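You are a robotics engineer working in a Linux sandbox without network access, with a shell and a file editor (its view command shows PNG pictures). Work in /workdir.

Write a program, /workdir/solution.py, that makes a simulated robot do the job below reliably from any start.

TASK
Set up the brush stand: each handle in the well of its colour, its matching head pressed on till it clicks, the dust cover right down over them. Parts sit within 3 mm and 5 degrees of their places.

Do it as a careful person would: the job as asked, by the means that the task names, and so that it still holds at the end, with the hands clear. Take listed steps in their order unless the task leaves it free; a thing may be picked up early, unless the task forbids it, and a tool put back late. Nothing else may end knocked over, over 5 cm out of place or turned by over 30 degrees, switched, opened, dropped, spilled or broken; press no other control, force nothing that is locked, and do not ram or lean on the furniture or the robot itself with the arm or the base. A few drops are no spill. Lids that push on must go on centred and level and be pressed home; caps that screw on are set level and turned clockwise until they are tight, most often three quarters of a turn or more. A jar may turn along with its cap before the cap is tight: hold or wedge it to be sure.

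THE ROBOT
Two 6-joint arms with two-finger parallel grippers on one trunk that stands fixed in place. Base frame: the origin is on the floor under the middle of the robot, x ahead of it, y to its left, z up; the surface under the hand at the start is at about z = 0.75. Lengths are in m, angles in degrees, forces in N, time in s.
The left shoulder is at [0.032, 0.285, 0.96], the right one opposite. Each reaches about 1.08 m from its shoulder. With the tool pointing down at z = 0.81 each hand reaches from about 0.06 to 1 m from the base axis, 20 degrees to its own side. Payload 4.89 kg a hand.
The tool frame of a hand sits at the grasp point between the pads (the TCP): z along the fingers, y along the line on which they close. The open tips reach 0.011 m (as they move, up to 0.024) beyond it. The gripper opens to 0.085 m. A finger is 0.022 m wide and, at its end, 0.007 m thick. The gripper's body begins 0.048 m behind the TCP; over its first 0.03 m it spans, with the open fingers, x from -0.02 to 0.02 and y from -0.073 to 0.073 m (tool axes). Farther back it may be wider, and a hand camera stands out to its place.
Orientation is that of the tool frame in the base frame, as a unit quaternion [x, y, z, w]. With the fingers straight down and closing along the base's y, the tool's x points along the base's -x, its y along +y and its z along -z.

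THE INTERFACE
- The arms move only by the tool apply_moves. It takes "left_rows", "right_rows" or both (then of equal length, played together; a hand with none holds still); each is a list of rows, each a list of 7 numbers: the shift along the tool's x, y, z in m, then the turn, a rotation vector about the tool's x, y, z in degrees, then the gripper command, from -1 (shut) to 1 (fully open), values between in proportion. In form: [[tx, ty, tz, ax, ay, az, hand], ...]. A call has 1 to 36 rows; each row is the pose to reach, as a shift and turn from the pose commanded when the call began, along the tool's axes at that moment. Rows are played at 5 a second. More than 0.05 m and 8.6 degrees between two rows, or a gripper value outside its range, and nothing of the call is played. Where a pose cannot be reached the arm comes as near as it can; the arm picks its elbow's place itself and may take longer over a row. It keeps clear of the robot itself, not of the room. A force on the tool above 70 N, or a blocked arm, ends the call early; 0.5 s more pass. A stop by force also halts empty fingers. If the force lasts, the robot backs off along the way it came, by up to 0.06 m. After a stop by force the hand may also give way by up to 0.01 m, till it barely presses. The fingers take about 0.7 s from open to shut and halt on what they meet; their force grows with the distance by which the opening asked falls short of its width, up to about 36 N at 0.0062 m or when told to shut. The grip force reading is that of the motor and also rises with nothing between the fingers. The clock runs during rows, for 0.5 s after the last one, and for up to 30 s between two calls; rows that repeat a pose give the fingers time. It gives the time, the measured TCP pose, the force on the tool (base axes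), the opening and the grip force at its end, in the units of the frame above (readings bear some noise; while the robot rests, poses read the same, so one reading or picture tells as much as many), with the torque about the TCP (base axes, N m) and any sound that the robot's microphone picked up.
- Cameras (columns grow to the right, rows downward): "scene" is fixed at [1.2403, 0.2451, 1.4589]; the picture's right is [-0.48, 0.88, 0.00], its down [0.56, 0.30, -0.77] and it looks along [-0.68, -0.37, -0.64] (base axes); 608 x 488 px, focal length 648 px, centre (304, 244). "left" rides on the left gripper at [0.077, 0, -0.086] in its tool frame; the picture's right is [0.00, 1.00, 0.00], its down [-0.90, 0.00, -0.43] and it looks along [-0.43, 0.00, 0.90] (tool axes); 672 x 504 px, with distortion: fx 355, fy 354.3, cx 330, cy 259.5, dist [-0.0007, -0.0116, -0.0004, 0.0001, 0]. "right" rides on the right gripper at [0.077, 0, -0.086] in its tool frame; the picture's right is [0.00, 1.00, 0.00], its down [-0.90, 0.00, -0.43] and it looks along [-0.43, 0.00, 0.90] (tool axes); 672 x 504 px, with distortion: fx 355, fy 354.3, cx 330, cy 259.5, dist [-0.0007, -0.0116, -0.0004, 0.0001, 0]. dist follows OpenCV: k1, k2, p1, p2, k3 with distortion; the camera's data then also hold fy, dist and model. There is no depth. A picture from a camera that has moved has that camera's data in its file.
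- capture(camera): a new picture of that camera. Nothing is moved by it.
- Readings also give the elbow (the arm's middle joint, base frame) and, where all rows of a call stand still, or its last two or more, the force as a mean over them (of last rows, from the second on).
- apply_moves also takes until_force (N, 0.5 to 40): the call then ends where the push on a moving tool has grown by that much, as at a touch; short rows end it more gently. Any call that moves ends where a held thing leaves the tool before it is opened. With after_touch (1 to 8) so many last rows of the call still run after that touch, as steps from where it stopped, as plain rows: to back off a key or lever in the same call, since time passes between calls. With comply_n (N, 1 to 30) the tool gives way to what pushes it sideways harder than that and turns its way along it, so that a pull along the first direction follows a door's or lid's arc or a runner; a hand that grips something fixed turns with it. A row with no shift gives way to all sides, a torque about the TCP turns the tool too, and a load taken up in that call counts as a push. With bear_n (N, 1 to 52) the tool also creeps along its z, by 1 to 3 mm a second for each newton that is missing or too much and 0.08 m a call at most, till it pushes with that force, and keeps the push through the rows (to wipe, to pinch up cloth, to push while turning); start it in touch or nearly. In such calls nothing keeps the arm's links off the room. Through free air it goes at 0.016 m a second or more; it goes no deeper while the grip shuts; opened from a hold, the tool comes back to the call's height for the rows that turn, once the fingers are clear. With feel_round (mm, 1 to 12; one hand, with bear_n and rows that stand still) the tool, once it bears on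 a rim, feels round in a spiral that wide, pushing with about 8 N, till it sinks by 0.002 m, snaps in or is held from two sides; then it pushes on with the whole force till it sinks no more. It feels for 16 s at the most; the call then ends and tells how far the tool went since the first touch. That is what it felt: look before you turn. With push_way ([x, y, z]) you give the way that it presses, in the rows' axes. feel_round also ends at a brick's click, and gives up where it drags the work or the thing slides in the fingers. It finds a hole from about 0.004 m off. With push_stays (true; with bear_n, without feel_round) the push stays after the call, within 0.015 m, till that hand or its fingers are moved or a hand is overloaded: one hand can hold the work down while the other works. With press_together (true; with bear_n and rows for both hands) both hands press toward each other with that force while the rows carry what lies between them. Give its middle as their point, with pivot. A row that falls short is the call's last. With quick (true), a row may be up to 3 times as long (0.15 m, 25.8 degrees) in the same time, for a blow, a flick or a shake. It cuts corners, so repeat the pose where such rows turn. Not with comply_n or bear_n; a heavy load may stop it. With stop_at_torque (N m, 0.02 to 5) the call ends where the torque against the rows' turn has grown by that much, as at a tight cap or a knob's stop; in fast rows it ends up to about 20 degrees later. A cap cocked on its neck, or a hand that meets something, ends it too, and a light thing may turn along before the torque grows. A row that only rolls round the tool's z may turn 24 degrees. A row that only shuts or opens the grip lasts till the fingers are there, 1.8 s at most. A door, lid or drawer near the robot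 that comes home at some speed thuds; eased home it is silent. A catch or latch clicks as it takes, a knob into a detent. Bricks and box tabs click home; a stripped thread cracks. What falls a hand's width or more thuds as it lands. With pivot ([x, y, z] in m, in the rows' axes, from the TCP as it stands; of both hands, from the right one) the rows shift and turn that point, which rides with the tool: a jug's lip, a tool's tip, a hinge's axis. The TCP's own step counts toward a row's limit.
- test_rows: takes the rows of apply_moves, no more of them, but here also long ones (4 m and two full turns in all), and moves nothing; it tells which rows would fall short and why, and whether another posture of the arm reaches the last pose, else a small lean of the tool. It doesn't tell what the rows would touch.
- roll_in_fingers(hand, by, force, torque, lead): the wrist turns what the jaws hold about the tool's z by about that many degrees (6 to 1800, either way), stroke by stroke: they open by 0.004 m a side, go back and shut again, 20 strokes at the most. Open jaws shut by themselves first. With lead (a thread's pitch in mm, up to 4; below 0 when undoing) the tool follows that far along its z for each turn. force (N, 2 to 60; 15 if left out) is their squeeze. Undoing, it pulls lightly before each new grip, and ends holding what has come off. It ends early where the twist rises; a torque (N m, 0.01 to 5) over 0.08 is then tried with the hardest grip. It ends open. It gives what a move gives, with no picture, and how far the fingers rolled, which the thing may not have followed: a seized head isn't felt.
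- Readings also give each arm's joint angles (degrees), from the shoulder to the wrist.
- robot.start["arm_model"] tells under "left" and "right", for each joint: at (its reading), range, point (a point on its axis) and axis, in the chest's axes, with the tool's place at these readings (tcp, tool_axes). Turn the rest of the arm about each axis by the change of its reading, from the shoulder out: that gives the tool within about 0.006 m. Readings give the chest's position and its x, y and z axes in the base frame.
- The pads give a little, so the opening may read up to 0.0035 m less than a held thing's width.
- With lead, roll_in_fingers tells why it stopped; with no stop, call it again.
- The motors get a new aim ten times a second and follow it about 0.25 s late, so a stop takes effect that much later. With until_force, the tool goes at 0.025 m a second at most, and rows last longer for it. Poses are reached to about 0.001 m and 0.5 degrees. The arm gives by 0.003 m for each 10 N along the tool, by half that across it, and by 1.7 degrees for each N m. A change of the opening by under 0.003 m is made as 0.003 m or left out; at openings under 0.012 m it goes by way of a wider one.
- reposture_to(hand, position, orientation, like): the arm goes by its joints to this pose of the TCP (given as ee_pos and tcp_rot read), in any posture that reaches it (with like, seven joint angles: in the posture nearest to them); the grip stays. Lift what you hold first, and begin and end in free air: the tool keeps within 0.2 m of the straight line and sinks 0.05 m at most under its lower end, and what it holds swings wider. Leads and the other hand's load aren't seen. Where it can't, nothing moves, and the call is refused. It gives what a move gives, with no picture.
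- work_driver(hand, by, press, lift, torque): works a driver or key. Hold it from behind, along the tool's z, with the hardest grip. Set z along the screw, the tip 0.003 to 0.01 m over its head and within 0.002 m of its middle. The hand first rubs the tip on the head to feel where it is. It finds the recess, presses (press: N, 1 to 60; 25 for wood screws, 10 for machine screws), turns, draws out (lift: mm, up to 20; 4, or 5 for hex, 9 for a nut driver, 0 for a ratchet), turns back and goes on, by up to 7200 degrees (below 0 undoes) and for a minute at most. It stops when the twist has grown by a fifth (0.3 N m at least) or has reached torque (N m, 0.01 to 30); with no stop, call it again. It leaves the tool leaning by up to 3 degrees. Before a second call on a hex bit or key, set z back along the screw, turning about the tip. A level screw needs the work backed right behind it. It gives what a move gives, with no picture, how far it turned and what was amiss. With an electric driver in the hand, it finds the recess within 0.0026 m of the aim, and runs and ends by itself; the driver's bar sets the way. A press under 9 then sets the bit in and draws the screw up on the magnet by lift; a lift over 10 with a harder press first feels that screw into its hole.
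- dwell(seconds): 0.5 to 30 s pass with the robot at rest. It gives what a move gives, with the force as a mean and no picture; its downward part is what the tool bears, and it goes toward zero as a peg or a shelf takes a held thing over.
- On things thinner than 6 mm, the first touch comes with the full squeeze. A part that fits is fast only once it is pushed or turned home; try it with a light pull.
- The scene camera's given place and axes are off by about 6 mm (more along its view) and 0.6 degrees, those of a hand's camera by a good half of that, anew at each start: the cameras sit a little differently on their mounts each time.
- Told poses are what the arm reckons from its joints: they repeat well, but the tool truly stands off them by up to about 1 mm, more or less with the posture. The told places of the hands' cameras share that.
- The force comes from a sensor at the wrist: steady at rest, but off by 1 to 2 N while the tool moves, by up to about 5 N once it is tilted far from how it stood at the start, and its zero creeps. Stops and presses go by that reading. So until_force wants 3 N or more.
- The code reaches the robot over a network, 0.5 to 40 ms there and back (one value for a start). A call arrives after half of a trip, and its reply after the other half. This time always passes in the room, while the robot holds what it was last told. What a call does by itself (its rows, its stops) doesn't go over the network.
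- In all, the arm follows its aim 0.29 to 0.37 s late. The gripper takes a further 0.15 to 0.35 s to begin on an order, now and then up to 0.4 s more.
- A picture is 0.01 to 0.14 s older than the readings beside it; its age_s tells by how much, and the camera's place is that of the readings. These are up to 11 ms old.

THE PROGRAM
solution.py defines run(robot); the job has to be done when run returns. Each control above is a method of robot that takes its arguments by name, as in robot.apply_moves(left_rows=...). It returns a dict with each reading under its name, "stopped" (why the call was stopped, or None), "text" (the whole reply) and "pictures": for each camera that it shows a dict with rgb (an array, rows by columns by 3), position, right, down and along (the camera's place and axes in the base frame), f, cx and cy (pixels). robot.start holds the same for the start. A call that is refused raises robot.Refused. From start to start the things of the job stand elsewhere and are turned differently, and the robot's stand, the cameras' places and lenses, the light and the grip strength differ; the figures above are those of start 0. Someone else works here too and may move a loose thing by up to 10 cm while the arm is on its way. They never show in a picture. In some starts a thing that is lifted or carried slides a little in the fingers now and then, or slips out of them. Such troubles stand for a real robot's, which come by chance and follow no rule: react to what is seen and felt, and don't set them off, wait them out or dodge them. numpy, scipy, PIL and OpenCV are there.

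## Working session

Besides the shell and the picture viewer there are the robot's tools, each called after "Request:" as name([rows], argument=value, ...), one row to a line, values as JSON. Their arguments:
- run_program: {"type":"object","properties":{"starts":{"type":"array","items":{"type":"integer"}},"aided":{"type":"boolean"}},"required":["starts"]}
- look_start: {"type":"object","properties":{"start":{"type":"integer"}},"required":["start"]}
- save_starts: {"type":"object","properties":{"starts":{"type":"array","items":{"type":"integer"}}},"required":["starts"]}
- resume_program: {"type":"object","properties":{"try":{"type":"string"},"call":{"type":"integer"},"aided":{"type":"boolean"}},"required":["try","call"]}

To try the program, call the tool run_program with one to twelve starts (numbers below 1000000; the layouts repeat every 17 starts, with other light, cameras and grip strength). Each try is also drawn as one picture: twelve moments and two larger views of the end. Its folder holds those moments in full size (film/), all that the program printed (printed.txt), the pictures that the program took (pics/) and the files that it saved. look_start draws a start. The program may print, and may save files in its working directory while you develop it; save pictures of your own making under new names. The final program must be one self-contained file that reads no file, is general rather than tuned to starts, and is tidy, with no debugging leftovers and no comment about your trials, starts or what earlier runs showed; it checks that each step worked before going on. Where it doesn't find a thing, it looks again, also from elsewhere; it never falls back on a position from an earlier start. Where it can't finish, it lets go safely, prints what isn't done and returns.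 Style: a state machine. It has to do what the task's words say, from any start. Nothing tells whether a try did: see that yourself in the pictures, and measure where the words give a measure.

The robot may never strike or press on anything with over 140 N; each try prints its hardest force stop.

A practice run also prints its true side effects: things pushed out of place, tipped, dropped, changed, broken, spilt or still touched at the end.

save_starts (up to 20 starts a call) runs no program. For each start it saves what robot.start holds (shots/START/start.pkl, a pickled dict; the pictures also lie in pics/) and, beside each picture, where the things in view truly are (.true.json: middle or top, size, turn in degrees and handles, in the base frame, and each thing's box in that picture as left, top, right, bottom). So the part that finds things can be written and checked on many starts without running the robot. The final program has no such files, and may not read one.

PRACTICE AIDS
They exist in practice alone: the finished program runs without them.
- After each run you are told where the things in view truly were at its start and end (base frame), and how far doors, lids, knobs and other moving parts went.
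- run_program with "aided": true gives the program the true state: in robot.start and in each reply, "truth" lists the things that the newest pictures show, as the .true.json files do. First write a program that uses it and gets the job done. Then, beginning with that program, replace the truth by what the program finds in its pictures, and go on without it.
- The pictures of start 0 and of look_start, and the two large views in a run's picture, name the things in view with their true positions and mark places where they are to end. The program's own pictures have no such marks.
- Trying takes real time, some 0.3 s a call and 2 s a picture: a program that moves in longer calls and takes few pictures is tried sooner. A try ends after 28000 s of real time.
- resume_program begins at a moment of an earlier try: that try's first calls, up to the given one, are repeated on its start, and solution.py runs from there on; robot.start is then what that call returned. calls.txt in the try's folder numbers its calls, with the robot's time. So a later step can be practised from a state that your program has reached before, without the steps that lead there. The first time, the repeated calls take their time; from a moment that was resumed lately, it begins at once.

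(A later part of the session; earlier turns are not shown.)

```bash
cd /workdir/dev; cat p35_stand.py p40_rods.py
```

```text
# ---------------------------------------------------------------- finding the stand

RING = heading(np.arange(0.0, 360.0, 11.25))


def find_stand(view, top_z, least_rings):
    """The row of five coloured rings on a light ground, anywhere in the picture."""
    plan = Plan(view.at_height(view.centre - [0, 50], top_z)[0], 0.36)
    radius = np.hypot(*np.mgrid[-9:10, -9:10]) * Plan.STEP
    band, around = ((radius > low) & (radius < high) for low, high in [(0.008, 0.0125), (0.0155, 0.0185)])
    band, around = (k.astype(np.float32) / k.sum() for k in (band, around))
    _, sat, val = view.hsv()
    ground = cv2.filter2D(plan.of(view, ramp(val, 0.25, 0.4) * (1 - ramp(sat, 0.2, 0.35))), -1, around)
    rings = []
    for colour in COLOURS:
        mask = plan.of(view, view.mask(colour))
        rings.append(np.maximum(cv2.filter2D(mask, -1, band) - cv2.filter2D(mask, -1, around), 0) * ground)
    offsets = np.column_stack([WELL_PITCH * np.arange(-2, 3), np.zeros(5)])
    _, centre, yaw = plan.best(np.max(rings, axis=0), offsets, np.ones(5), np.arange(0, 180, 1.5))
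    cells = (Stand(centre, yaw).wells() - plan.points[0, 0])[:, :2] / Plan.STEP
    table = np.array([sample(ring.astype(np.float32), cells) for ring in rings]).T
    wells, colours = linear_sum_assignment(-table)
    if np.sum(table[wells, colours] > 0.2) < least_rings:
        return None
    if colours[0] > colours[-1]:
        yaw, colours = yaw + 180, colours[::-1]
    return Stand(centre, yaw, tuple(COLOURS[k] for k in colours))


def ring_edges(view, centre, colour, reach):
    """The points of a ring's outer edge that the picture shows clearly: ways out, pixels and normals."""
    pixels, normals = outline_normals(view, centre + RING_RADIUS * RING, np.cross(UP, RING), RING)
    edges, fall = find_edges(view.strength(colour), pixels, normals, reach)
    good = (fall > max(0.5 * np.percentile(fall, 80), 0.02)) & (sample(view.free(), pixels) > 0.99)
    return RING[good], edges[good], normals[good]


def ring_misfit(view, centre, found, radius=RING_RADIUS):
    ways, edges, normals = found
    return dot(view.project(centre + radius * ways) - edges, normals)[:, 0]


def fit_stand(views, stand, free_height=False):
    """The stand, moved so that its rings lie on those in the pictures; None where they are not there."""
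    def posed(x):
        return Stand(np.array([x[0], x[1], x[2] if free_height else stand.centre[2]]), x[3], stand.colours)

    def misfit(x):
        wells = posed(x).wells()
        rings = [ring_misfit(view, wells[k], ring, x[4]) for view, k, ring in found]
        return np.concatenate(rings + [[10 * (x[2] - stand.centre[2])]])

    x = np.array([*stand.centre, stand.yaw, RING_RADIUS])
    for reach in (6, 4, 2):
        found = [(view, k, ring_edges(view, well, stand.colours[k], reach))
                 for view in views for k, well in enumerate(posed(x).wells())]
        if len({k for _, k, ring in found if len(ring[0]) >= 10}) < 2:
            return None
        x = least_squares(misfit, x, loss="cauchy", f_scale=reach / 5, x_scale=[1e-3, 1e-3, 1e-3, 1, 1e-3]).x
    close = np.abs(misfit(x)) < 1.0
    return posed(x) if close.sum() >= 35 and close.mean() > 0.6 and abs(x[4] - RING_RADIUS) < 0.0015 else None


def ring_centres(view, stand):
    """The pixel of the middle of each ring that is seen whole, by the well's number."""
    centres = {}
    for k, (well, colour) in enumerate(zip(stand.wells(), stand.colours)):
        x = np.array([*well[:2], RING_RADIUS])
        for reach in (4, 2):
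            found = ring_edges(view, np.array([*x[:2], well[2]]), colour, reach)
            if len(found[0]) < 27:
                break
            fit = least_squares(lambda x: ring_misfit(view, np.array([*x[:2], well[2]]), found, x[2]), x,
                                loss="soft_l1", f_scale=0.3)
            x = fit.x
        else:
            if np.sqrt(np.mean(fit.fun ** 2)) < 0.5:
                centres[k] = view.project([*x[:2], well[2]])
    return centres


def balance_white(view, stand):
    """Set the camera's gains so that the stand's top is grey."""
    along, across = np.meshgrid(np.linspace(-0.09, 0.09, 40), [-0.021, -0.018, 0.018, 0.021])
    pixels = view.project(stand.at(along.ravel(), across.ravel()))
    white = np.median(sample(view.rgb.astype(np.float32), pixels[sample(view.free(), pixels) > 0.99]), axis=0)
    view.camera.gain = (white.mean() / white).astype(np.float32)
    view.maps.clear()


def spot_stand(view, top_z):
    """The stand in a picture of a camera whose mount and white balance are not yet known, or None."""
    gain, stand = view.camera.gain, find_stand(view, top_z, 3)
    if stand:
        balance_white(view, stand)
        stand = find_stand(view, top_z, 5)
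    stand = stand and fit_stand([view], stand, free_height=True)
    if not stand:
        view.camera.gain = gain
        view.maps.clear()
    return stand


def calibrate(camera, sightings, stand, stand_slack):
    """Find the camera's mount and the stand from ring centres seen from several sides; None if they disagree.

    The table's stated height is trusted as long as the pictures do not clearly speak against it."""
    def misfit(x):
        camera.correction = x[:6]
        wells, errors = Stand(x[6:9], x[9]).wells(), []
        for view, centres in sightings:
            view.place_camera()
            errors += [view.project(wells[k]) - pixel for k, pixel in centres.items()]
        height = 5 * np.tanh((x[8] - TABLE_Z - STAND_HEIGHT) / 0.003)
        return np.concatenate(errors + [x[:3] * 75, x[3:6] * 40, (x[6:8] - stand.centre[:2]) / stand_slack, [height]])

    start = np.concatenate([camera.correction, stand.centre, [stand.yaw]])
    fit = least_squares(misfit, start, x_scale=[1e-3] * 9 + [1])
    if np.sqrt(np.mean(misfit(fit.x)[:-9] ** 2)) > 0.9:
        misfit(start)
        return None
    return Stand(fit.x[6:9], fit.x[9], stand.colours)


# ---------------------------------------------------------------- finding handles and heads

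def facing(eye, bases, axes, s):
    """For rods seen from the eye: the way across them toward the eye, the way to their side, and how side-on."""
    sight = unit(eye - bases - s * axes)
    side = np.cross(axes, sight)
    side_on = np.linalg.norm(side, axis=-1)
    side = unit(side)
    return np.cross(side, axes), side, side_on


def behind_tuft(eye, points, shape, bases, axes):
    """Whether a head's own bristles stand between the eye and the points."""
    if not shape.tuft_radius:
        return np.zeros(points.shape[:-1], bool)
    way, to_tuft = unit(eye - points), bases + axes * (shape.length - shape.tuft_radius) - points
    return (dot(way, to_tuft)[..., 0] > 0) & (np.linalg.norm(np.cross(way, to_tuft), axis=-1) < shape.tuft_radius)


def likeness(views, shape, bases, axes):
    """For each supposed place of a rod, how well the pictures show it there: up to 1."""
    bases, axes, r, end = bases[:, None], axes[:, None], shape.radius, shape.body_end
    first = 0.002 if shape.kind == "head" else 0.038
    body = [(s, angle, r) for s in np.linspace(first, end - 0.002, 4) for angle in (-45, 0, 45)]
    gold = [(s, angle, min(r, shape.gold_radius)) for s in (end + 0.003, end + 0.008) for angle in (-25, 25)]
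    beside = [(s, angle, r + 0.003) for s in np.linspace(first, end, 4) for angle in (-90, 90)]
    beyond = [(shape.gold_end + 0.005, angle, r) for angle in (-30, 0, 30)]
    if shape.kind == "head":
        beyond += [(-0.006, angle, r) for angle in (-60, 60, 0)]
    s, angle, radius = np.array(body + gold + beside + beyond).T[..., None]
    body, gold, beside, beyond = np.split(np.arange(len(s)), np.cumsum([len(body), len(gold), len(beside)]))
    scores, weights = [], []
    for view in views:
        toward, side, side_on = facing(view.eye, bases, axes, end / 2)
        points = bases + s * axes + radius * (np.cos(np.radians(angle)) * toward + np.sin(np.radians(angle)) * side)
        pixels = view.project(points)
        seen = (sample(view.free(), pixels) > 0.99) & ~behind_tuft(view.eye, points, shape, bases, axes)

        def share(colour, group):
            values = sample(view.mask(colour), pixels[:, group]) * seen[:, group]
            return values.sum(axis=1) / np.maximum(seen[:, group].sum(axis=1), 1)

        capped = 0.25 * share("yellow", gold) + 0.15 * (share("gold", gold) - share("gold", body))
        scores.append(share(shape.colour, body) * (0.6 + capped)
                      - 0.6 * share(shape.colour, beside) - 0.4 * share(shape.colour, beyond))
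        weights.append(seen[:, body].mean(axis=1) * ramp(side_on[:, 0], 0.25, 0.7))
    weights = np.array(weights) * (0.4 + np.clip(scores, 0, 1))
    return (np.array(scores) * weights).sum(axis=0) / np.maximum(weights.sum(axis=0), 1.2)


def resting_guesses(view, pixel, shape, table_z):
    """Ways in which a rod may stand or lie, given the pixel of the middle of its coloured body."""
    bases, axes = [], []
    if shape.kind == "head":
        standing, lying = [(0.008, 0.008)], itertools.product((0.008, 0.016), (0, 15), range(0, 360, 20))
    else:
        standing = itertools.product((0.008, 0.012), (0.045, 0.052, 0.06))
        lying = itertools.product((0.007, 0.016, 0.028), (-15, 0, 15), range(0, 360, 10))
    for floor, middle in standing:
        bases.append(view.at_height(pixel, table_z + floor + middle)[0] - middle * UP)
        axes.append(UP)
    for height, rise, yaw in lying:
        axes.append(heading(yaw) * np.cos(np.radians(rise)) + UP * np.sin(np.radians(rise)))
        bases.append(view.at_height(pixel, table_z + height)[0] - axes[-1] * shape.body_end / 2)
    return np.array(bases), np.array(axes)


def polish(views, rod, spread=0.003):
    """The most alike place of a rod near the given one, and its likeness."""
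    random, shape, half = np.random.default_rng(0), rod.shape, rod.shape.body_end / 2
    middle, axis = rod.at(half), rod.axis
    for sigma in spread * 0.7 ** np.arange(6):
        middles = middle + random.normal(0, sigma, (120, 3))
        axes = unit(axis + random.normal(0, sigma / (half + 0.015), (120, 3)))
        middles[0], axes[0] = middle, axis
        best = np.argsort(likeness(views, shape, middles - half * axes, axes))[-8:]
        middle, axis = middles[best].mean(axis=0), unit(axes[best].mean(axis=0))
    rod = Rod(shape, middle - half * axis, axis)
    return rod, float(likeness(views, shape, rod.base[None], axis[None])[0])


def second_best(scores):
    """What two pictures agree on, where there are two."""
    return sorted(scores)[-2:][0]


def agreement(views, rod):
    return second_best([likeness([view, view], rod.shape, rod.base[None], rod.axis[None])[0] for view in views])


def search_rod(views, shape, table_z, last=None):
    """The best match for a rod, where it was last seen or else anywhere in the pictures, or None."""
    if last:
        rod, score = polish(views, last, 0.002)
        if score > 0.65 and agreement(views, rod) > 0.55:
            return rod
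    seeds = [(1.0, last)] if last else []
    for view in views:
        for pixel, area in view.blobs(shape.colour, 15):
            distance = np.linalg.norm(view.at_height(pixel, table_z + 0.01)[0] - view.eye)
            full = 2 * shape.radius * (shape.body_end + shape.radius) * (view.focal[0] / distance) ** 2
            if distance < 0.45 and 0.1 < area / full < 3.5:
                bases, axes = resting_guesses(view, pixel, shape, table_z)
                scores = likeness(views, shape, bases, axes)
                for kind in (axes[:, 2] == 1, axes[:, 2] < 1):
                    best = np.argmax(np.where(kind, scores, -1))
                    seeds.append((scores[best], Rod(shape, bases[best], axes[best])))
    seeds.sort(key=lambda seed: -seed[0])
    found = [polish(views, rod) for score, rod in seeds[:8] if score > 0.15]
    found = [(rod, score) for rod, score in found if score > 0.55 and agreement(views, rod) > 0.42]
    return max(found, key=lambda pair: pair[1], default=[None])[0]


def outline_plan(shape, first):
    """What makes up a rod's outline from s = first on.

    Sides are (s from, s to, radius from, radius to, colour); ends are (s, radius, way, is a free end, colour)."""
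    r, end, own = shape.radius, shape.body_end, shape.colour
    sides = [(first + 0.002, end - 0.0015, r, r, own)]
    if shape.kind == "head":
        radii = np.interp([0.2, 0.8], [0, 1], [r, shape.gold_radius])
        sides.append((end + 0.002, shape.gold_end - 0.002, *radii, "yellow"))
        ends = [(0.0, r, -1, True, own), (shape.gold_end if own == "yellow" else end, r, 1, False, own)]
    else:
        sides.append((end + 0.003, shape.gold_end - 0.0015, shape.gold_radius, shape.gold_radius, "yellow"))
        ends = [(0.0006, r - 0.001, -1, True, own), (shape.gold_end - 0.0005, 0.0033, 1, True, "yellow")]
        ends += [(end, shape.gold_radius, 1, False, own)] * (own != "yellow")
    return sides, [item for item in ends if item[0] >= first]


def rod_outline(view, rod, first):
    """Points on a rod's outline in a picture, with their tangents, outward ways and colours."""
    toward, side, side_on = facing(view.eye, rod.base, rod.axis, (first + rod.shape.body_end) / 2)
    distance = max(np.linalg.norm(np.cross(view.eye - rod.base, rod.axis)), 0.02)
    sides, ends = outline_plan(rod.shape, first)
    pieces = []
    for (s0, s1, r0, r1, colour), sign in itertools.product(sides, (-1, 1)):
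        out = unit(sign * side + r0 / distance * toward)
        for part in np.linspace(0, 1, int(np.clip((s1 - s0) / 0.0013, 3, 16))):
            pieces.append((rod.at(s0 + part * (s1 - s0)) + (r0 + part * (r1 - r0)) * out, rod.axis, out, colour))
    for s, radius, way, free, colour in ends:
        face_shows = free and (view.eye - rod.at(s)) @ rod.axis * way > 0
        for angle in np.radians(np.linspace(-55, 55, 9)):
            out = np.cos(angle) * toward * (-1 if face_shows else 1) + np.sin(angle) * side
            pieces.append((rod.at(s) + radius * out, np.cross(rod.axis, out), way * rod.axis, colour))
    points, tangents, outward, colours = map(np.array, zip(*pieces))
    seen = ~behind_tuft(view.eye, points, rod.shape, rod.base, rod.axis) & (side_on > 0.3)
    return points[seen], tangents[seen], outward[seen], colours[seen]


def rod_edges(view, rod, first, reach):
    """The points of a rod's outline that the picture shows clearly, with their edge pixels and normals."""
    points, tangents, outward, colours = rod_outline(view, rod, first)
    if len(points) < 6:
        return None
    pixels, normals = outline_normals(view, points, tangents, outward)
    edges, good = pixels.copy(), sample(view.free(), pixels) > 0.99
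    for colour in set(colours):
        part = colours == colour
        edges[part], fall = find_edges(view.strength(colour), pixels[part], normals[part], reach)
        good[part] &= (fall > 0.02) & (sample(view.mask(colour), edges[part] - 2.5 * normals[part]) > 0.5)
    return points[good], edges[good], normals[good]


def fit_rod(views, rod, first=0.0, slack=(0.01, 0.01, 0.01, 1.0, 1.0)):
    """Move a rod until its outline (from s = first on) lies on the pictures' edges.

    slack is the doubt in the given place (across, across, along) and lean. Gives the rod and the doubt that is
    left in its place, or None where the edges are not there."""
    half, origin, frame = (first + rod.shape.body_end) / 2, rod, frame_along(rod.axis)

    def posed(x):
        axis = unit(origin.axis + frame[:, :2] @ x[3:5])
        return Rod(origin.shape, origin.at(half) + frame @ x[:3] - half * axis, axis)

    def misfit(x):
        moved = posed(x)
        swing = Rot.from_rotvec(np.cross(rod.axis, moved.axis)).as_matrix()
        errors = [dot(view.project(moved.base + (points - rod.base) @ swing.T) - edges, normals)[:, 0] + x[5]
                  for view, (points, edges, normals) in found]
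        return np.concatenate(errors + [1.5 * x[:5] / slack, 3 * x[5:]])

    def soft(squares):
        """Cauchy's loss for the edges, plain squares for the priors."""
        loss = np.stack([np.log1p(squares), 1 / (1 + squares), -1 / (1 + squares) ** 2])
        loss[:, -6:] = squares[-6:], np.ones(6), np.zeros(6)
        return loss

    x = np.zeros(6)
    for reach in (7, 4, 2.5):
        found = [(view, edges) for view in views if (edges := rod_edges(view, rod, first, reach))]
        if sum(len(edges[0]) for _, edges in found) < 15:
            return None
        fit = least_squares(misfit, x, loss=soft, f_scale=reach / 3.5, x_scale=[1e-3] * 3 + [0.03] * 2 + [1])
        x, rod = fit.x, posed(fit.x)
    if np.mean(np.abs(fit.fun) < 1.0) < 0.6:
        return None
    return rod, float(np.sqrt(np.linalg.eigvalsh(np.linalg.pinv(fit.jac.T @ fit.jac)[:3, :3])[-1]))


def height_over_support(rod, s):
    """How high the axis of a lying rod is, at s, over its lowest point."""
    shape, level = rod.shape, np.hypot(*rod.axis[:2])
    far = (shape.length - shape.tuft_radius, shape.tuft_radius) if shape.tuft_radius else (shape.body_end, shape.radius)
    return rod.at(s)[2] - min(rod.base[2] - shape.radius * level, rod.at(far[0])[2] - far[1])


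def measure_rod(views, rod, table_z):
    """The exact place of a resting rod that is roughly known, or None. What nearly stands, stands plumb."""
    first = 0.036 * (rod.shape.kind == "handle" and rod.upright)
    fit = fit_rod(views, rod, first)
    if fit is None:
        return None
    rod, middle = fit[0], (first + rod.shape.body_end) / 2
    if angle_between(rod.axis, UP) < (6 if rod.shape.kind == "head" else 1.5):
        plumb = Rod(rod.shape, rod.at(middle) - middle * UP, UP)
        return (fit_rod(views, plumb, first, (0.01, 0.01, 0.01, 1e-4, 1e-4)) or fit)[0]
    if not rod.upright:
        gaps = rod.base[2] - height_over_support(rod, 0.0) - table_z - np.array([0.0, BOARD_FLOOR])
        gap = gaps[np.argmin(np.abs(gaps))]
        rod.base = rod.base - (gap < 0.002) * gap * UP
    return rod
```

```bash
cd /workdir/dev; cat p45_boxes.py p50_room.py
```

```text
# ---------------------------------------------------------------- finding the head board and the cover

def rectangle_sides(size, counts):
    """Points (along, across) on a rectangle's four sides and the outward way of each."""
    points, ways = [], []
    for k, sign in itertools.product((0, 1), (-1, 1)):
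        way, side = sign * np.eye(2)[1 - k], np.linspace(-0.46, 0.46, counts[k]) * size[k]
        points.append(np.outer(side, np.eye(2)[k]) + way * size[1 - k] / 2)
        ways.append(np.tile(way, (counts[k], 1)))
    return np.concatenate(points), np.concatenate(ways)


def beige(view):
    def make():
        rgb = view.balanced()
        value = rgb.max(axis=2)
        return ramp((rgb[..., 0] - rgb[..., 2]) / (value + 0.01), 0.03, 0.08) * ramp(value, 0.25, 0.4)
    return view.cached("beige", make)


def find_board(views, table_z):
    """The board of the heads: a light oblong of known size on the dark table."""
    points, ways = rectangle_sides(BOARD_SIZE, (9, 4))
    offsets = np.concatenate([points - 0.005 * ways, points + 0.009 * ways])
    weights = np.repeat([1, -1], len(points)) / len(points)
    plan = Plan(views[0].at_height(views[0].centre - [0, 50], table_z + BOARD_RIM)[0], 0.25)
    seen = sum(plan.of(view, view.free()) for view in views)
    light = sum(plan.of(view, beige(view) * view.free()) for view in views) / np.maximum(seen, 1)
    score, centre, yaw = plan.best(light, offsets, weights, np.arange(0, 180, 3))
    return fit_board(views, Slab(centre, yaw)) if score > 0.55 else None


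def fit_board(views, board):
    """The board, moved so that its rim lies on the pictures' edges; None where they are not there."""
    points, ways = rectangle_sides(BOARD_SIZE, (24, 10))

    def posed(x):
        return Slab(np.array([x[0], x[1], board.centre[2]]), x[2])

    def misfit(x):
        return np.concatenate([dot(view.project(posed(x).at(*points[good].T)) - edges, normals)[:, 0]
                               for view, good, edges, normals in found])

    x = np.array([*board.centre[:2], board.yaw])
    for reach in (8, 4, 2):
        rim, found = posed(x).at(*points.T), []
        out = posed(x).at(*ways.T) - posed(x).centre
        for view in views:
            pixels, normals = outline_normals(view, rim, np.cross(UP, out), out)
            edges, fall = find_edges(view.hsv()[2], pixels, normals, reach)
            good = (fall > 0.06) & (dot(view.eye - rim, out)[:, 0] < 0.015) & (sample(view.free(), pixels) > 0.99)
            found.append((view, good, edges[good], normals[good]))
        used = np.concatenate([np.abs(ways[good]) for _, good, _, _ in found]).sum(axis=0)
        if used[0] < 4 or used[1] < 12:
            return None
        x = least_squares(misfit, x, loss="cauchy", f_scale=reach / 4, x_scale=[1e-3, 1e-3, 1]).x
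    return posed(x) if np.mean(np.abs(misfit(x)) < 1.2) > 0.6 else None


def knob_outline(view, top):
    """Points on the outline of the cover's knob, whose top is given, with their outward ways."""
    ways = heading(np.arange(0.0, 360.0, 10.0))
    near = dot(ways, view.eye - top) > KNOB_RADIUS
    return top + np.where(near, KNOB_RADIUS * ways - KNOB_HEIGHT * UP, (KNOB_RADIUS - 0.0004) * ways - 0.001 * UP), ways


def knob_likeness(view, top):
    pixels = view.project(knob_outline(view, top)[0])
    middle = pixels.mean(axis=0)
    inside, outside = (sample(view.mask("gold"), middle + (pixels - middle) * k).mean() for k in ([[[0.4]], [[0.8]]], 1.3))
    return inside - outside


def fit_knob(views, top, height_slack):
    """The middle of the knob's top, by its outline in the pictures."""
    def misfit(x):
        errors = [dot(view.project(points + x[:3] - top) - edges, normals)[:, 0] + x[3]
                  for view, points, edges, normals in found]
        return np.concatenate(errors + [[(x[2] - height) / height_slack, x[3]]])

    height = top[2]
    for reach in (7, 4, 2.5):
        found = []
        for view in views:
            points, ways = knob_outline(view, top)
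            toward, side, _ = facing(view.eye, top, UP, 0.0)
            flank = top - np.linspace(0.003, KNOB_HEIGHT - 0.003, 6)[:, None] * UP
            tangents = np.concatenate([np.cross(UP, ways), np.tile(UP, (12, 1))])
            ways = np.concatenate([ways, np.repeat([side, -side], 6, axis=0)])
            points = np.concatenate([points, flank + KNOB_RADIUS * side, flank - KNOB_RADIUS * side])
            pixels, normals = outline_normals(view, points, tangents, ways)
            edges, fall = find_edges(view.strength("gold") * view.cached("not cloth", lambda: not_cloth(view)),
                                     pixels, normals, reach)
            good = (fall > 0.03) & (sample(view.free(), pixels) > 0.99)
            found.append((view, points[good], edges[good], normals[good]))
        if sum(len(item[1]) for item in found) < 25:
            return None
        top = least_squares(misfit, [*top, 0.0], loss="cauchy", f_scale=reach / 4, x_scale=[1e-3] * 3 + [1]).x[:3]
    return top


def not_cloth(view):
    """0 where a pixel is yellower than gold."""
    return 1 - ramp(view.hsv()[0], 45, 49) * (view.hsv()[0] < 90)


def cover_edges(cover):
    """The twelve edges of the cover's clear body, as pairs of corners."""
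    corners = np.array(list(itertools.product((-0.5, 0.5), (-0.5, 0.5), (-1, 0)))) * [*COVER_SIZE, COVER_HEIGHT]
    pairs = [(a, b) for a, b in itertools.combinations(corners, 2) if np.sum(a != b) == 1]
    return cover.at(*np.moveaxis(np.array(pairs), -1, 0)) - KNOB_HEIGHT * UP


def edge_support(view, ends, play):
    """For straight edges given by their ends: how steadily the brightness steps across each, within play pixels."""
    light = view.cached("light", lambda: np.log(view.balanced().mean(axis=2) + 0.08))
    line = view.project(ends[:, :1] + np.linspace(0.04, 0.96, 48)[:, None] * (ends[:, 1:] - ends[:, :1]))
    along = np.gradient(line, axis=1)
    normals = unit(np.stack([along[..., 1], -along[..., 0]], axis=-1))
    profile = sample(light, line[:, :, None] + normals[:, :, None] * np.arange(-play - 1, play + 1.1, 0.5)[:, None])
    steps = np.tanh((profile[..., 4:] - profile[..., :-4]) / 0.12) * (sample(view.free(), line) > 0.99)[..., None]
    support = np.abs(steps.reshape(len(ends), 6, 8, -1).mean(axis=2)).mean(axis=1).max(axis=1)
    return support * ramp(np.linalg.norm(line[:, -1] - line[:, 0], axis=1), 0, 200)


def cover_yaw(views, top):
    """The cover's turn about its knob, and how well its edges show."""
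    def support(yaw, play):
        return np.mean([edge_support(view, cover_edges(Slab(top, yaw)), play).sum() for view in views])

    rough = max(np.arange(0.0, 180.0, 2.0), key=lambda yaw: support(yaw, 3))
    yaws = rough + np.arange(-3.0, 3.01, 0.2)
    scores = np.array([support(yaw, 2) for yaw in yaws])
    weights = np.maximum(scores - 0.9 * scores.max(), 0)
    return float(weights @ yaws / weights.sum()), float(scores.max())


def find_cover(views, top_z):
    """The cover by its gold knob, whose top is expected near the given height, and by its faint edges."""
    guesses = [view.at_height(pixel, z - 0.008)[0] + 0.008 * UP for view in views
               for pixel, _ in view.blobs("gold", 150) for z in top_z + np.array([-0.01, 0.0, 0.015, 0.03])]
    scores = [second_best([knob_likeness(view, top) for view in views]) for top in guesses]
    if not guesses or max(scores) < 0.2:
        return None
    top = fit_knob(views, guesses[int(np.argmax(scores))], 0.01)
    if top is None:
        return None
    yaw, support = cover_yaw(views, top)
    return Slab(top, yaw) if support > 1.0 else None


def has_left(view, rod):
    """Whether a picture shows that a part is no longer in its place."""
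    if rod.shape == KNOB:
        return knob_likeness(view, rod.at(KNOB_HEIGHT)) < 0.25
    points = rod_outline(view, rod, 0.0)[0]
    if len(points) < 20 or np.sum(sample(view.free(), view.project(points)) > 0.99) < 20:
        return False
    return agreement([view], rod) < 0.4


# ---------------------------------------------------------------- what stands on the table

Solid = namedtuple("Solid", "centre axes half radius")


def capsule(start, end, radius):
    length = np.linalg.norm(end - start)
    return Solid((start + end) / 2, frame_along((end - start) / length if length else UP), UP * length / 2, radius)


def block(slab, size, low, high, along=0.0, across=0.0):
    """A box that is turned like the slab, between two heights above its centre."""
    return Solid(slab.at(along, across, (low + high) / 2), turn(UP, slab.yaw), np.array([*size, high - low]) / 2, 0.0)


def rod_solids(rod, tuft_margin):
    shape = rod.shape
    if not shape.tuft_radius:
        return [capsule(rod.at(0.004), rod.at(shape.length - 0.004), shape.radius)]
    widest = shape.length - shape.tuft_radius
    neck = (shape.gold_end + widest) / 2
    return [capsule(rod.at(0.004), rod.at(shape.gold_end), shape.radius + 0.0005),
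            capsule(rod.at(neck), rod.at(neck), (shape.gold_radius + shape.tuft_radius) / 2 + tuft_margin),
            capsule(rod.at(widest), rod.at(widest), shape.tuft_radius + tuft_margin)]


def distances(solids, points):
    """From each point to the nearest of the solids; negative inside."""
    points = np.asarray(points, np.float32)
    flat, nearest = points.reshape(-1, 3).T.copy(), np.full(points.size // 3, np.inf, np.float32)
    for centre, axes, half, radius in solids:
        outside = np.abs(np.float32(axes.T) @ flat - np.float32(centre @ axes)[:, None]) - np.float32(half)[:, None]
        beyond = np.sqrt(np.square(np.maximum(outside, 0)).sum(axis=0))
        np.minimum(nearest, beyond + np.minimum(outside.max(axis=0), 0) - radius, out=nearest)
    return nearest.reshape(points.shape[:-1])


def ball_clearance(solids, balls, positions, rotations):
    """For each tool pose, the least distance from the solids of balls that ride with the tool."""
    points = positions[..., None, :] + balls[:, :3] @ np.swapaxes(rotations, -1, -2)
    return (distances(solids, points) - balls[:, 3]).min(axis=-1)


def clearance(solids, hand, opening, positions, rotations):
    """For each tool pose, the least distance of the hand and the arm from the solids."""
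    arm = (distances(solids, posture(hand, positions, rotations).balls) - ARM_RADII).min(axis=-1)
    return np.minimum(arm, ball_clearance(solids, hand_balls(round(opening, 3)), positions, rotations))


class Room:
    """Where the things of the job were last seen."""

    def __init__(self):
        self.table_z = TABLE_Z
        self.stand = self.board = self.cover = None
        self.rods = {}
        self.cups = {}
        self.seated = {}
        self.unseen_height = 0.0

    def set_stand(self, stand):
        self.stand, self.table_z = stand, stand.centre[2] - STAND_HEIGHT

    def seat(self, shape):
        """A part's place in the finished stand, as its handle was seen to stand there."""
        if shape == KNOB:
            return Rod(KNOB, self.stand.centre + (COVER_HEIGHT - WELL_DEPTH) * UP, UP)
        foot = self.stand.well(shape.colour) - WELL_DEPTH * UP + self.seated.get(HANDLES[shape.colour], 0.0)
        return Rod(shape, foot + (shape.kind == "head") * HANDLES[shape.colour].body_end * UP, UP)

    def place_of(self, shape):
        if shape == KNOB:
            return self.cover and Rod(KNOB, self.cover.centre - KNOB_HEIGHT * UP, UP)
        return self.seat(shape) if shape in self.seated else self.rods.get(shape)

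    def pick_up(self, shape):
        self.rods.pop(shape, None)
        if shape == KNOB:
            self.cover = None

    def put_down(self, load, position, rotation):
        rod = load.rod.carried(position, rotation)
        if rod.shape == KNOB:
            self.cover = Slab(rod.at(KNOB_HEIGHT), azimuth(rotation @ load.side))
        elif rod.shape not in self.seated:
            self.rods[rod.shape] = rod

    def landmarks(self):
        """Points that are known to lie over the table."""
        points = [rod.base for rod in self.rods.values()] + list(self.cups.values())
        for slab, size in [(self.stand, FLANGE_SIZE), (self.board, BOARD_SIZE), (self.cover, COVER_SIZE)]:
            if slab:
                points += list(slab.at(*rectangle_sides(size, (2, 0))[0].T))
        return np.array(points)

    def solids(self, *without):
        """Everything to keep clear of, but for the given parts. Drawers may stand out under the table's edge."""
        front = self.landmarks()[:, 0].min() - 0.09 if self.stand else 0.0
        table = Slab(np.array([front + 1.0, 0.0, self.table_z]), 0.0)
        return [block(table, (2.0, 4.0), -1.0, 0.0), block(table, (4.0, 4.0), -1.0, -0.03)] + self.things(*without)

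    def things(self, *without):
        solids = []
        if self.stand:
            solids += [block(self.stand, BLOCK_SIZE, -STAND_HEIGHT, 0.0),
                       block(self.stand, FLANGE_SIZE, -STAND_HEIGHT, -WELL_DEPTH)]
        if self.board:
            (length, width), floor = BOARD_SIZE, BOARD_FLOOR - BOARD_RIM
            solids.append(block(self.board, BOARD_SIZE, -BOARD_RIM, floor))
            for sign in (-1, 1):
                solids += [block(self.board, (length, 0.005), floor, 0.0005, across=sign * (width / 2 - 0.0022)),
                           block(self.board, (0.005, width), floor, 0.0005, along=sign * (length / 2 - 0.0022))]
            pegs = self.board.at(PEG_PITCH * np.arange(-2, 3), 0.0, floor)
            solids += [capsule(peg, peg + (PEG_TOP - BOARD_FLOOR - 0.003) * UP, 0.004) for peg in pegs]
        if len(self.cups) > 1:
            feet = np.array(list(self.cups.values()))
            row = Slab(feet.mean(axis=0), azimuth(np.linalg.svd(feet - feet.mean(axis=0))[2][0]) % 180)
            solids.append(block(row, HANDLE_BOARD_SIZE, -BOARD_FLOOR, 0.0, across=-CUPS_AHEAD))
            solids += [capsule(foot, foot + 0.014 * UP, 0.013) for foot in feet]
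        if self.cover and KNOB not in without:
            solids += self.cover_solids()
        for shape in {**self.rods, **self.seated}:
            if shape not in (*without, KNOB):
                solids += rod_solids(self.place_of(shape), -0.0005 if shape in self.seated else 0.001)
        return solids

    def cover_solids(self):
        return [block(self.cover, COVER_SIZE, -KNOB_HEIGHT - COVER_HEIGHT, -KNOB_HEIGHT),
                capsule(self.cover.centre - KNOB_HEIGHT * UP, self.cover.centre - 0.008 * UP, KNOB_RADIUS + 0.002)]

    def bounds(self):
        """Where the hands have no business: among things not yet found, and behind the things of the job."""
        bounds = [block(Slab(self.table_z * UP, 0.0), (4.0, 4.0), -1.0, self.unseen_height)] * bool(self.unseen_height)
        if self.stand:
            rear = [*self.stand.wells(), *(rod.base for rod in self.rods.values())]
            rear += [self.cover.centre] if self.cover else []
            wall = Slab(np.array([max(point[0] for point in rear) + 0.55, 0.0, self.table_z]), 0.0)
            bounds.append(block(wall, (1.0, 4.0), 0.0, 1.0))
        return bounds
```

```bash
cd /workdir/dev; cat p60_arm.py p70_plan.py
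```

```text
# ---------------------------------------------------------------- moving an arm

class Trouble(Exception):
    """A step did not go as it should."""


@dataclass
class Load:
    """What a hand holds, in its tool frame. The side is the cover's long way."""
    rod: Rod
    side: np.ndarray
    width: float

    def balls(self):
        shape = self.rod.shape
        if shape == KNOB:
            half = np.array([*COVER_SIZE, 0.0]) / 2
            axes = np.stack([self.side, np.cross(self.rod.axis, self.side), self.rod.axis])
            points = self.rod.base + box_points(np.array([-half - COVER_HEIGHT * UP, half]), 0.02) @ axes
            return np.column_stack([points, np.zeros(len(points))])
        s = np.linspace(shape.radius, shape.length - max(shape.radius, shape.tuft_radius), 9)
        return np.column_stack([self.rod.at(s), np.linspace(shape.radius, max(shape.radius, shape.tuft_radius), 9)])


class Arm:
    """One arm with its hand camera. The aim is the pose last commanded, from which rows are counted."""

    def __init__(self, robot, hand, room):
        self.robot, self.hand, self.room = robot, hand, room
        self.take_readings(robot.start)
        self.aim, self.aim_rotation = self.position, self.rotation
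        self.opening = FULL_OPENING
        self.camera = Camera(robot.start["pictures"][hand], self.position, self.rotation)
        self.calibrated = False
        self.load = None

    def take_readings(self, reply):
        self.position = np.array(reply[f"{self.hand}_ee_pos"], float)
        self.rotation = Rot.from_quat(reply[f"{self.hand}_tcp_rot"]).as_matrix()
        self.width = reply[f"{self.hand}_gripper_width"]
        self.text = reply["text"]

    def natural_yaw(self, point):
        return azimuth(point - ARM_BASE * MIRROR[self.hand])

    def holds(self):
        """Whether the fingers still stand apart on something."""
        return self.opening == 0 and self.width > 0.005

    def view(self):
        picture = self.robot.capture(camera=self.hand)["pictures"][self.hand]
        return View(picture, self.camera, self.position, self.rotation, self.width)

    def play(self, positions, rotations, **options):
        """Send poses as the rows of one call; gives the reason why it was stopped, if it was."""
        shifts = (positions - self.aim) @ self.aim_rotation
        turns = Rot.from_matrix(self.aim_rotation.T @ rotations).as_rotvec(degrees=True)
        rows = np.column_stack([shifts, turns, np.full(len(shifts), 2 * self.opening / FULL_OPENING - 1)])
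        reply = self.robot.apply_moves(**{f"{self.hand}_rows": rows.tolist()}, **options)
        self.take_readings(reply)
        self.aim, self.aim_rotation = positions[-1], rotations[-1]
        return reply["stopped"]

    def follow_readings(self, share):
        """Take the aim to be nearer to the measured pose."""
        error = Rot.from_matrix(self.rotation @ self.aim_rotation.T).as_rotvec()
        self.aim = self.aim + share * (self.position - self.aim)
        self.aim_rotation = Rot.from_rotvec(share * error).as_matrix() @ self.aim_rotation

    def check_load(self):
        if self.load and not self.holds():
            raise Trouble(f"the {self.load.rod.shape} slipped out of the fingers")

    def follow(self, positions, rotations):
        """Go through poses in free air and come to rest at the last."""
        while len(positions):
            turned = Rot.from_matrix(self.aim_rotation.T @ rotations[:34]).magnitude()
            count = int(np.argmax(np.append(turned, np.pi) > 2.5))
            rows = [*range(count)] + [count - 1] * 2 * (count == len(positions))
            stopped = self.play(positions[rows], rotations[rows])
            astray = np.linalg.norm(self.position - self.aim) > 0.006
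            self.follow_readings(1.0 if stopped or astray else 0.4)
            self.check_load()
            if stopped or astray:
                raise Trouble(f"the {self.hand} arm did not get through: {stopped or 'it fell short'}")
            positions, rotations = positions[count:], rotations[count:]

    def line(self, position, rotation, step):
        rotation = self.aim_rotation if rotation is None else rotation
        swing = Rot.from_matrix(rotation @ self.aim_rotation.T).as_rotvec()
        count = int(np.ceil(max(np.linalg.norm(position - self.aim) / step, np.linalg.norm(swing) / 0.1, 1)))
        parts = np.arange(1, count + 1)[:, None] / count
        return self.aim + parts * (position - self.aim), Rot.from_rotvec(parts * swing).as_matrix() @ self.aim_rotation

    def move(self, position, rotation=None, step=0.02):
        self.follow(*self.line(position, rotation, step))

    def touch(self, position, force, step=0.003):
        """Go straight toward a position until the push has grown by the force; tells whether it did."""
        start = self.aim
        positions, rotations = self.line(position, None, max(step, np.linalg.norm(position - start) / 35))
        stopped = self.play(positions, rotations, until_force=force)
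        touched = bool(stopped) and "was asked" in stopped
        if touched:
            way = unit(position - start)
            self.aim = start + way * ((self.position - start) @ way)
        elif stopped:
            self.follow_readings(1.0)
        self.check_load()
        if stopped and not touched:
            raise Trouble(f"the {self.hand} arm did not get through: {stopped}")
        return touched

    def set_opening(self, opening):
        self.opening = float(np.clip(opening, 0, FULL_OPENING))
        self.play(np.tile(self.aim, (5, 1)), np.tile(self.aim_rotation, (5, 1, 1)))

    def clearance(self, positions, rotations, solids, opening=None):
        """For each pose, how far the arm, the hand and its load keep from the solids."""
        opening = (self.load.width if self.load else self.opening) if opening is None else opening
        free = clearance(solids + self.room.bounds(), self.hand, opening, positions, rotations)
        if self.load:
            free = np.minimum(free, ball_clearance(solids, self.load.balls(), positions, rotations))
        return free

    def path(self, corners, rotation):
        """Poses along straight legs; on the second one the wrist's joints turn evenly to the new rotation."""
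        step, degrees = (0.022, 5.5) if self.load else (0.04, 7.5)
        ends = posture(self.hand, np.array(corners[1:3]), np.array([self.aim_rotation, rotation])).wrist_angles
        fine = rotations_from(self.hand, np.linspace(*ends, 41))
        swept = 40 * np.degrees(Rot.from_matrix(np.swapaxes(fine[:-1], 1, 2) @ fine[1:]).magnitude().max())
        positions, angles = [], []
        for leg, (start, end) in enumerate(zip(corners, corners[1:])):
            count = int(np.ceil(max(np.linalg.norm(end - start) / step, (leg == 1) * max(swept / degrees, 1))))
            positions.append(np.linspace(start, end, count + 1)[1:])
            angles.append(np.linspace(ends[int(leg > 1)], ends[int(leg > 0)], count + 1)[1:])
        return np.concatenate(positions), rotations_from(self.hand, np.concatenate(angles))

    def ways(self, start, end):
        """Corners of ways between two points, the better ones first. A load is kept low, in case it drops."""
        low, high = sorted([start[2], end[2]])
        levels = high + np.array([0.0, 0.015, 0.03, 0.06, 0.1, 0.15, 0.2])
        if self.load:
            levels = np.append(np.arange(low, high - 0.015, 0.02), levels)
        else:
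            yield [start, start, end, end]
        detours = itertools.product(levels, (0.0, 0.05, 0.12), (0.0, 0.045, 0.08, 0.15))
        for level, *backs in sorted(detours, key=lambda way: way[0] * (3 if self.load else 1) + 3 * way[1] + way[2]):
            first, last = (np.array([*point[:2], level]) - back * heading(self.natural_yaw(point) / 2)
                           for point, back in zip((start, end), backs))
            yield [start, first, last, np.array([*last[:2], max(level, end[2])]), end]

    def travel(self, position, rotation, opening=None):
        """Go to a pose by a way that keeps clear of everything known, setting the opening as it goes."""
        widest = None if opening is None else max(opening, self.opening)
        solids = self.room.solids()
        ends = np.array([self.aim, position])
        at_ends = self.clearance(ends, np.array([self.aim_rotation, rotation]), solids, widest)
        best = (-0.008, None)
        for corners in self.ways(*ends):
            positions, rotations = self.path(corners, rotation)
            if np.all(np.isfinite(posture(self.hand, positions, rotations).strain)):
                gone = np.linalg.norm(positions[:, None] - ends, axis=2)
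                wanted = np.minimum((at_ends - 0.001 + 0.1 * gone).min(axis=1), 0.015 if self.load else 0.02)
                spare = np.min(self.clearance(positions, rotations, solids, widest) - wanted)
                best = max(best, (spare, (positions, rotations)), key=lambda item: item[0])
                if spare >= 0:
                    break
        if best[1] is None:
            raise Trouble(f"the {self.hand} arm has no free way")
        self.opening = self.opening if opening is None else opening
        self.follow(*best[1])

    def viewpoints(self, target, wishes, part=None, opening=0.03):
        """For each wish (yaw, pitch, distance) the nearest free pose from which the camera sees the target."""
        grid = np.array(list(itertools.product(self.natural_yaw(target) + np.arange(-90, 91, 15),
                                               (-15, 0, 15, 28, 40, 50), (0.16, 0.19, 0.23, 0.28, 0.35, 0.44))))
        rotations = np.array([tool_rotation(yaw, pitch) for yaw, pitch, _ in grid])
        lean = np.radians(CAMERA_LEAN - 7)
        sights = rotations @ np.array([-np.sin(lean), 0.0, np.cos(lean)])
        positions = target - grid[:, 2:] * sights - rotations @ CAMERA_PLACE
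        costs = posture(self.hand, positions, rotations).strain
        near = np.flatnonzero(np.isfinite(costs))
        rays = target - sights[near, None] * np.arange(0.012, 0.15, 0.006)[:, None]
        costs[near] += 4 * (1 - ramp(distances(self.room.solids(part), rays).min(axis=1), -0.004, 0.006))
        poses, solids = [], self.room.solids()
        for wish in wishes:
            total = costs + np.linalg.norm((grid - wish) / [25, 18, 0.07], axis=1)
            order = np.argsort(total)[:min(len(near), 120)]
            for batch in np.array_split(order, 10):
                free = batch[self.clearance(positions[batch], rotations[batch], solids, opening) > 0.022]
                if len(free):
                    poses.append((positions[free[0]], rotations[free[0]]))
                    costs = costs + 4 * (1 - ramp(np.linalg.norm(sights - sights[free[0]], axis=1), 0.15, 0.55))
                    break
        return poses

    def look(self, target, wishes, part=None):
        """Pictures of a target from near the wished viewpoints."""
        opening = None if self.load else 0.03
        views = []
        for position, rotation in self.viewpoints(target, wishes, part, opening):
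            self.travel(position, rotation, opening)
            views.append(self.view())
        return views

    def park(self):
        position, rotation = np.array([0.5, -0.46, 1.08]) * MIRROR[self.hand], tool_rotation(0.0, 5.0)
        if np.linalg.norm(position - self.aim) > 0.01:
            self.travel(position, rotation)


# ---------------------------------------------------------------- choosing how to hold a part

APPROACH, FINGER_GAP, RELAYING_COST = 0.045, 0.004, 3.5
LIFT = {"handle": 0.04, "head": 0.025, "cover": 0.025}
HOVER = {"handle": 0.05, "head": 0.035, "cover": 0.152}


@dataclass
class Grasp:
    """A tool pose from which to close on a rod. The lean is the angle between the fingers and the rod."""
    position: np.ndarray
    rotation: np.ndarray
    width: float
    lean: float
    cost: float
    gap: float = FINGER_GAP
    final: bool = True

    @property
    def opening(self):
        return self.width + 2 * self.gap

    def likeness(self, other):
        apart = np.linalg.norm(self.position - other.position) / 0.006
        return np.exp(-apart ** 2 - (np.linalg.norm(self.rotation - other.rotation) / 0.3) ** 2)


def side_grasp(rod, out, lean, bite, s, cost, gap=FINGER_GAP):
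    """Fingers that come from the side out and end at s, bite beyond the axis; the camera is toward the base."""
    cos, sin, width = np.cos(np.radians(lean)), np.sin(np.radians(lean)), 2 * rod.shape.radius
    x, z = cos * out - sin * rod.axis, -cos * rod.axis - sin * out
    position = rod.at(s) - (bite - PAD_WIDTH / 2 * abs(cos)) * out - tip_depth(width) * z
    return Grasp(position, np.column_stack([x, np.cross(z, x), z]), width, lean, cost, gap)


def upright_grasps(rod):
    """Heads are held by the sleeve, under their bristles; handles above the depth of the well."""
    lowest, deepest, leans = {"handle": (0.044, 0.016, {35: 0.0, 45: 0.1, 55: 0.3}),
                              "head": (0.002, 0.008, {55: 0.0, 62: 0.2, 47: 0.3}),
                              "cover": (0.003, 0.015, {25: 0.0, 35: 0.1, 45: 0.3, 55: 0.6})}[rod.shape.kind]
    for (lean, cost), yaw in itertools.product(leans.items(), range(-80, 81, 10)):
        out = unit(np.cross(rod.axis, heading(yaw + 90)))
        bite = min(PAD_WIDTH * np.cos(np.radians(lean)) - 0.001, deepest)
        s = lowest + PAD_WIDTH / 2 * np.sin(np.radians(lean))
        yield side_grasp(rod, out, lean, bite, s, cost + abs(yaw) / 300, FINGER_GAP + 0.003 * (rod.shape == KNOB))


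def lying_grasps(rod, leans):
    """From above, with the fingertips as near to what the rod lies on as they can go."""
    out = -frame_along(rod.axis)[:, 0]
    places = {0.006: 0.0, 0.003: 0.2, 0.009: 0.2, 0.0: 0.6} if rod.shape.kind == "head" else {0.055: 0.0, 0.063: 0.3}
    for (lean, lean_cost), (s, place_cost), gap in itertools.product(leans.items(), places.items(), (0.004, 0.002)):
        deepest = min(height_over_support(rod, s + 0.009 * np.sign(90 - lean)) - 0.0008, 0.008)
        for bite in (deepest, 0.0035):
            cost = lean_cost + place_cost + 200 * (FINGER_GAP - gap) + 400 * max(0.0055 - bite, 0)
            yield side_grasp(rod, out, lean, bite, s, cost, gap)


def shifting_grasps(rod):
    """Holds that serve only to lay a rod down elsewhere: at any lean, or a head by its two ends."""
    grasps = list(lying_grasps(rod, {90: 0.0, 75: 0.1, 105: 0.1, 60: 0.3, 120: 0.3}))
    if rod.shape.kind == "head":
        down, side, _ = frame_along(rod.axis).T
        rotation, length = np.column_stack([np.cross(rod.axis, down), rod.axis, down]), rod.shape.length
        bite = min(height_over_support(rod, 0.0), height_over_support(rod, length)) - 0.0015
        for aside in (0.0, -0.004, 0.004, -0.007, 0.007):
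            position = rod.at(length / 2) + aside * side + (min(bite, 0.005) - tip_depth(length)) * down
            grasps.append(Grasp(position, rotation, length, 90, 1.0 + 80 * abs(aside)))
    return grasps + [replace(grasp, rotation=grasp.rotation * [-1, -1, 1]) for grasp in grasps]


def load_of(rod, room, position, rotation, width):
    """The rod as it lies in fingers that have closed on it at this pose and drawn it to their middle."""
    held = rod.relative(position, rotation)
    if abs(held.axis[1]) > 0.7:
        held.base = held.base - held.at(rod.shape.length / 2) * [0, 1, 0]
        side = rotation.T @ np.cross(UP, rod.axis)
    else:
        held = Rod(rod.shape, held.base * [1, 0, 1], unit(held.axis * [1, 0, 1]))
        side = rotation.T @ heading(room.cover.yaw) if rod.shape == KNOB else np.array([0.0, 1.0, 0.0])
    return Load(held, unit(side - held.axis * (side @ held.axis)), width)


def carrying_poses(load, bases, axes, sides):
    """The tool poses at which the load has these bases, axes and sides."""
    axes, sides = np.broadcast_arrays(axes, sides)
    rotations = (np.stack([sides, np.cross(axes, sides), axes], axis=-1)
                 @ np.stack([load.side, np.cross(load.rod.axis, load.side), load.rod.axis]))
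    return bases - rotations @ load.rod.base, rotations


def visit_costs(hand, solids, width, gap, positions, rotations, rise):
    """What it costs to be at poses, to leave them backward with open fingers and straight up with closed ones."""
    backward = positions[:, None] - rotations[:, None, :, 2] * np.array([0.0, 0.005, 0.02, APPROACH])[:, None]
    upward = positions[:, None] + UP * np.array([0.004, 0.35 * rise, 0.7 * rise, rise])[:, None]
    turns = np.repeat(rotations[:, None], 4, axis=1)
    costs = 2 * np.maximum(posture(hand, backward, turns).strain, posture(hand, upward, turns).strain).max(axis=1)
    for opening, places, first in [(width + 2 * gap, backward, 1), (width + 0.001, upward, 0)]:
        near = np.isfinite(costs)
        if near.any():
            free = clearance(solids, hand, opening, places[near], turns[near])
            costs[near] += np.where(free.min(axis=1) > 0.0002, 1 - ramp(free[:, first:].min(axis=1), 0, 0.005), np.inf)
    return costs


def plan_placing(hand, room, load):
    """The best way to hold the load at its seat: its cost and the way of the load's side."""
    shape, seat = load.rod.shape, room.seat(load.rod.shape)
    yaws = room.stand.yaw + np.array([0.0, 180.0]) if shape == KNOB else np.arange(10.0, 171.0, 8.0)
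    positions, rotations = carrying_poses(load, seat.base, UP, heading(yaws))
    solids = room.solids(shape) if shape.kind != "head" else room.solids(shape, HANDLES[shape.colour])
    costs = visit_costs(hand, solids + room.bounds(), load.width, FINGER_GAP, positions, rotations,
                        HOVER[shape.kind]) + np.abs(wrap(yaws - room.stand.yaw, 180)) / 150
    return costs.min(), heading(yaws[np.argmin(costs)])


def plan_laying(hand, room, load):
    """A free spot of the table at which to lay the load so that it is easy to take: cost, rod and side."""
    shape, landmarks = load.rod.shape, room.landmarks()
    low, high = landmarks.min(axis=0), landmarks.max(axis=0)
    spots = np.array(list(itertools.product(np.arange(low[0] + 0.02, room.stand.centre[0], 0.02),
                                            np.arange(low[1], high[1], 0.02), [room.table_z + shape.radius])))
    solids = room.solids(shape)
    space = np.minimum(distances(room.things(shape), spots), 0.03 + shape.length / 2)
    nearness = 0.03 * np.linalg.norm(spots - room.stand.centre, axis=1)
    spots = spots[np.argsort(nearness - space)[:6]]
    rise = np.arcsin((shape.tuft_radius - shape.radius) / (shape.length - shape.tuft_radius)) if shape.tuft_radius else 0
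    yaws = np.tile(np.arange(0.0, 360.0, 30.0), len(spots))
    axes, sides = heading(yaws) * np.cos(rise) + UP * np.sin(rise), heading(yaws + 90)
    bases = np.repeat(spots, 12, axis=0) - axes * shape.length / 2
    bases[:, 2] = room.table_z + shape.radius
    positions, rotations = carrying_poses(load, bases + 0.012 * UP, axes, sides)
    solids += room.bounds()
    costs = visit_costs(hand, solids, load.width, FINGER_GAP, positions, rotations, 0.03)
    retakes = [next(lying_grasps(Rod(shape, base, axis), {60: 0.0})) for base, axis in zip(bases, axes)]
    positions, rotations = (np.array([getattr(grasp, name) for grasp in retakes]) for name in ("position", "rotation"))
    costs += np.min([visit_costs(other, solids, 0.014, FINGER_GAP, positions + 0.002 * UP, rotations, 0.03)
                     + (other != hand) for other in MIRROR], axis=0) + np.abs(np.abs(wrap(yaws)) - 100) / 200
    best = int(np.argmin(costs))
    return costs[best], Rod(shape, bases[best], axes[best]), sides[best]


def best_grasp(hand, room, rod, grasps, plan_release, failed):
    """The cheapest of the grasps, counting what follows them and their likeness to failed ones, or None."""
    solids = room.solids(rod.shape) + room.bounds()
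    for width, gap in {(grasp.width, grasp.gap) for grasp in grasps}:
        alike = [grasp for grasp in grasps if (grasp.width, grasp.gap) == (width, gap)]
        costs = visit_costs(hand, solids, width, gap, np.array([grasp.position for grasp in alike]),
                            np.array([grasp.rotation for grasp in alike]), LIFT[rod.shape.kind])
        for grasp, cost in zip(alike, costs):
            grasp.cost += cost + 1.5 * sum(grasp.likeness(other) for other in failed)
    best, placing = None, {}
    for grasp in sorted(grasps, key=lambda grasp: grasp.cost):
        if grasp.cost >= (best.cost if best else np.inf):
            break
        load = load_of(rod, room, grasp.position, grasp.rotation, grasp.width)
        key = tuple(np.round([*load.rod.axis, *load.side], 1))
        if key not in placing:
            placing[key] = plan_release(hand, room, load)[0]
        grasp.cost += placing[key]
        if grasp.cost < (best.cost if best else np.inf):
            best = grasp
    return best


def plan_grasp(hand, room, rod, failed):
    """The best grasp, or None. One that is not final serves to lay the rod down where it is easier to take."""
    def direct():
        return list(upright_grasps(rod) if rod.upright else lying_grasps(rod, {58: 0.0, 52: 0.2, 65: 0.1, 72: 0.4}))

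    best = best_grasp(hand, room, rod, direct(), plan_placing, failed)
    if rod.shape == KNOB or (best and best.cost < RELAYING_COST):
        return best
    shifting = [replace(grasp, cost=grasp.cost + RELAYING_COST, final=False)
                for grasp in (direct() if rod.upright else shifting_grasps(rod))]
    options = [best, best_grasp(hand, room, rod, shifting, plan_laying, failed)]
    return min(filter(None, options), key=lambda grasp: grasp.cost, default=None)
```

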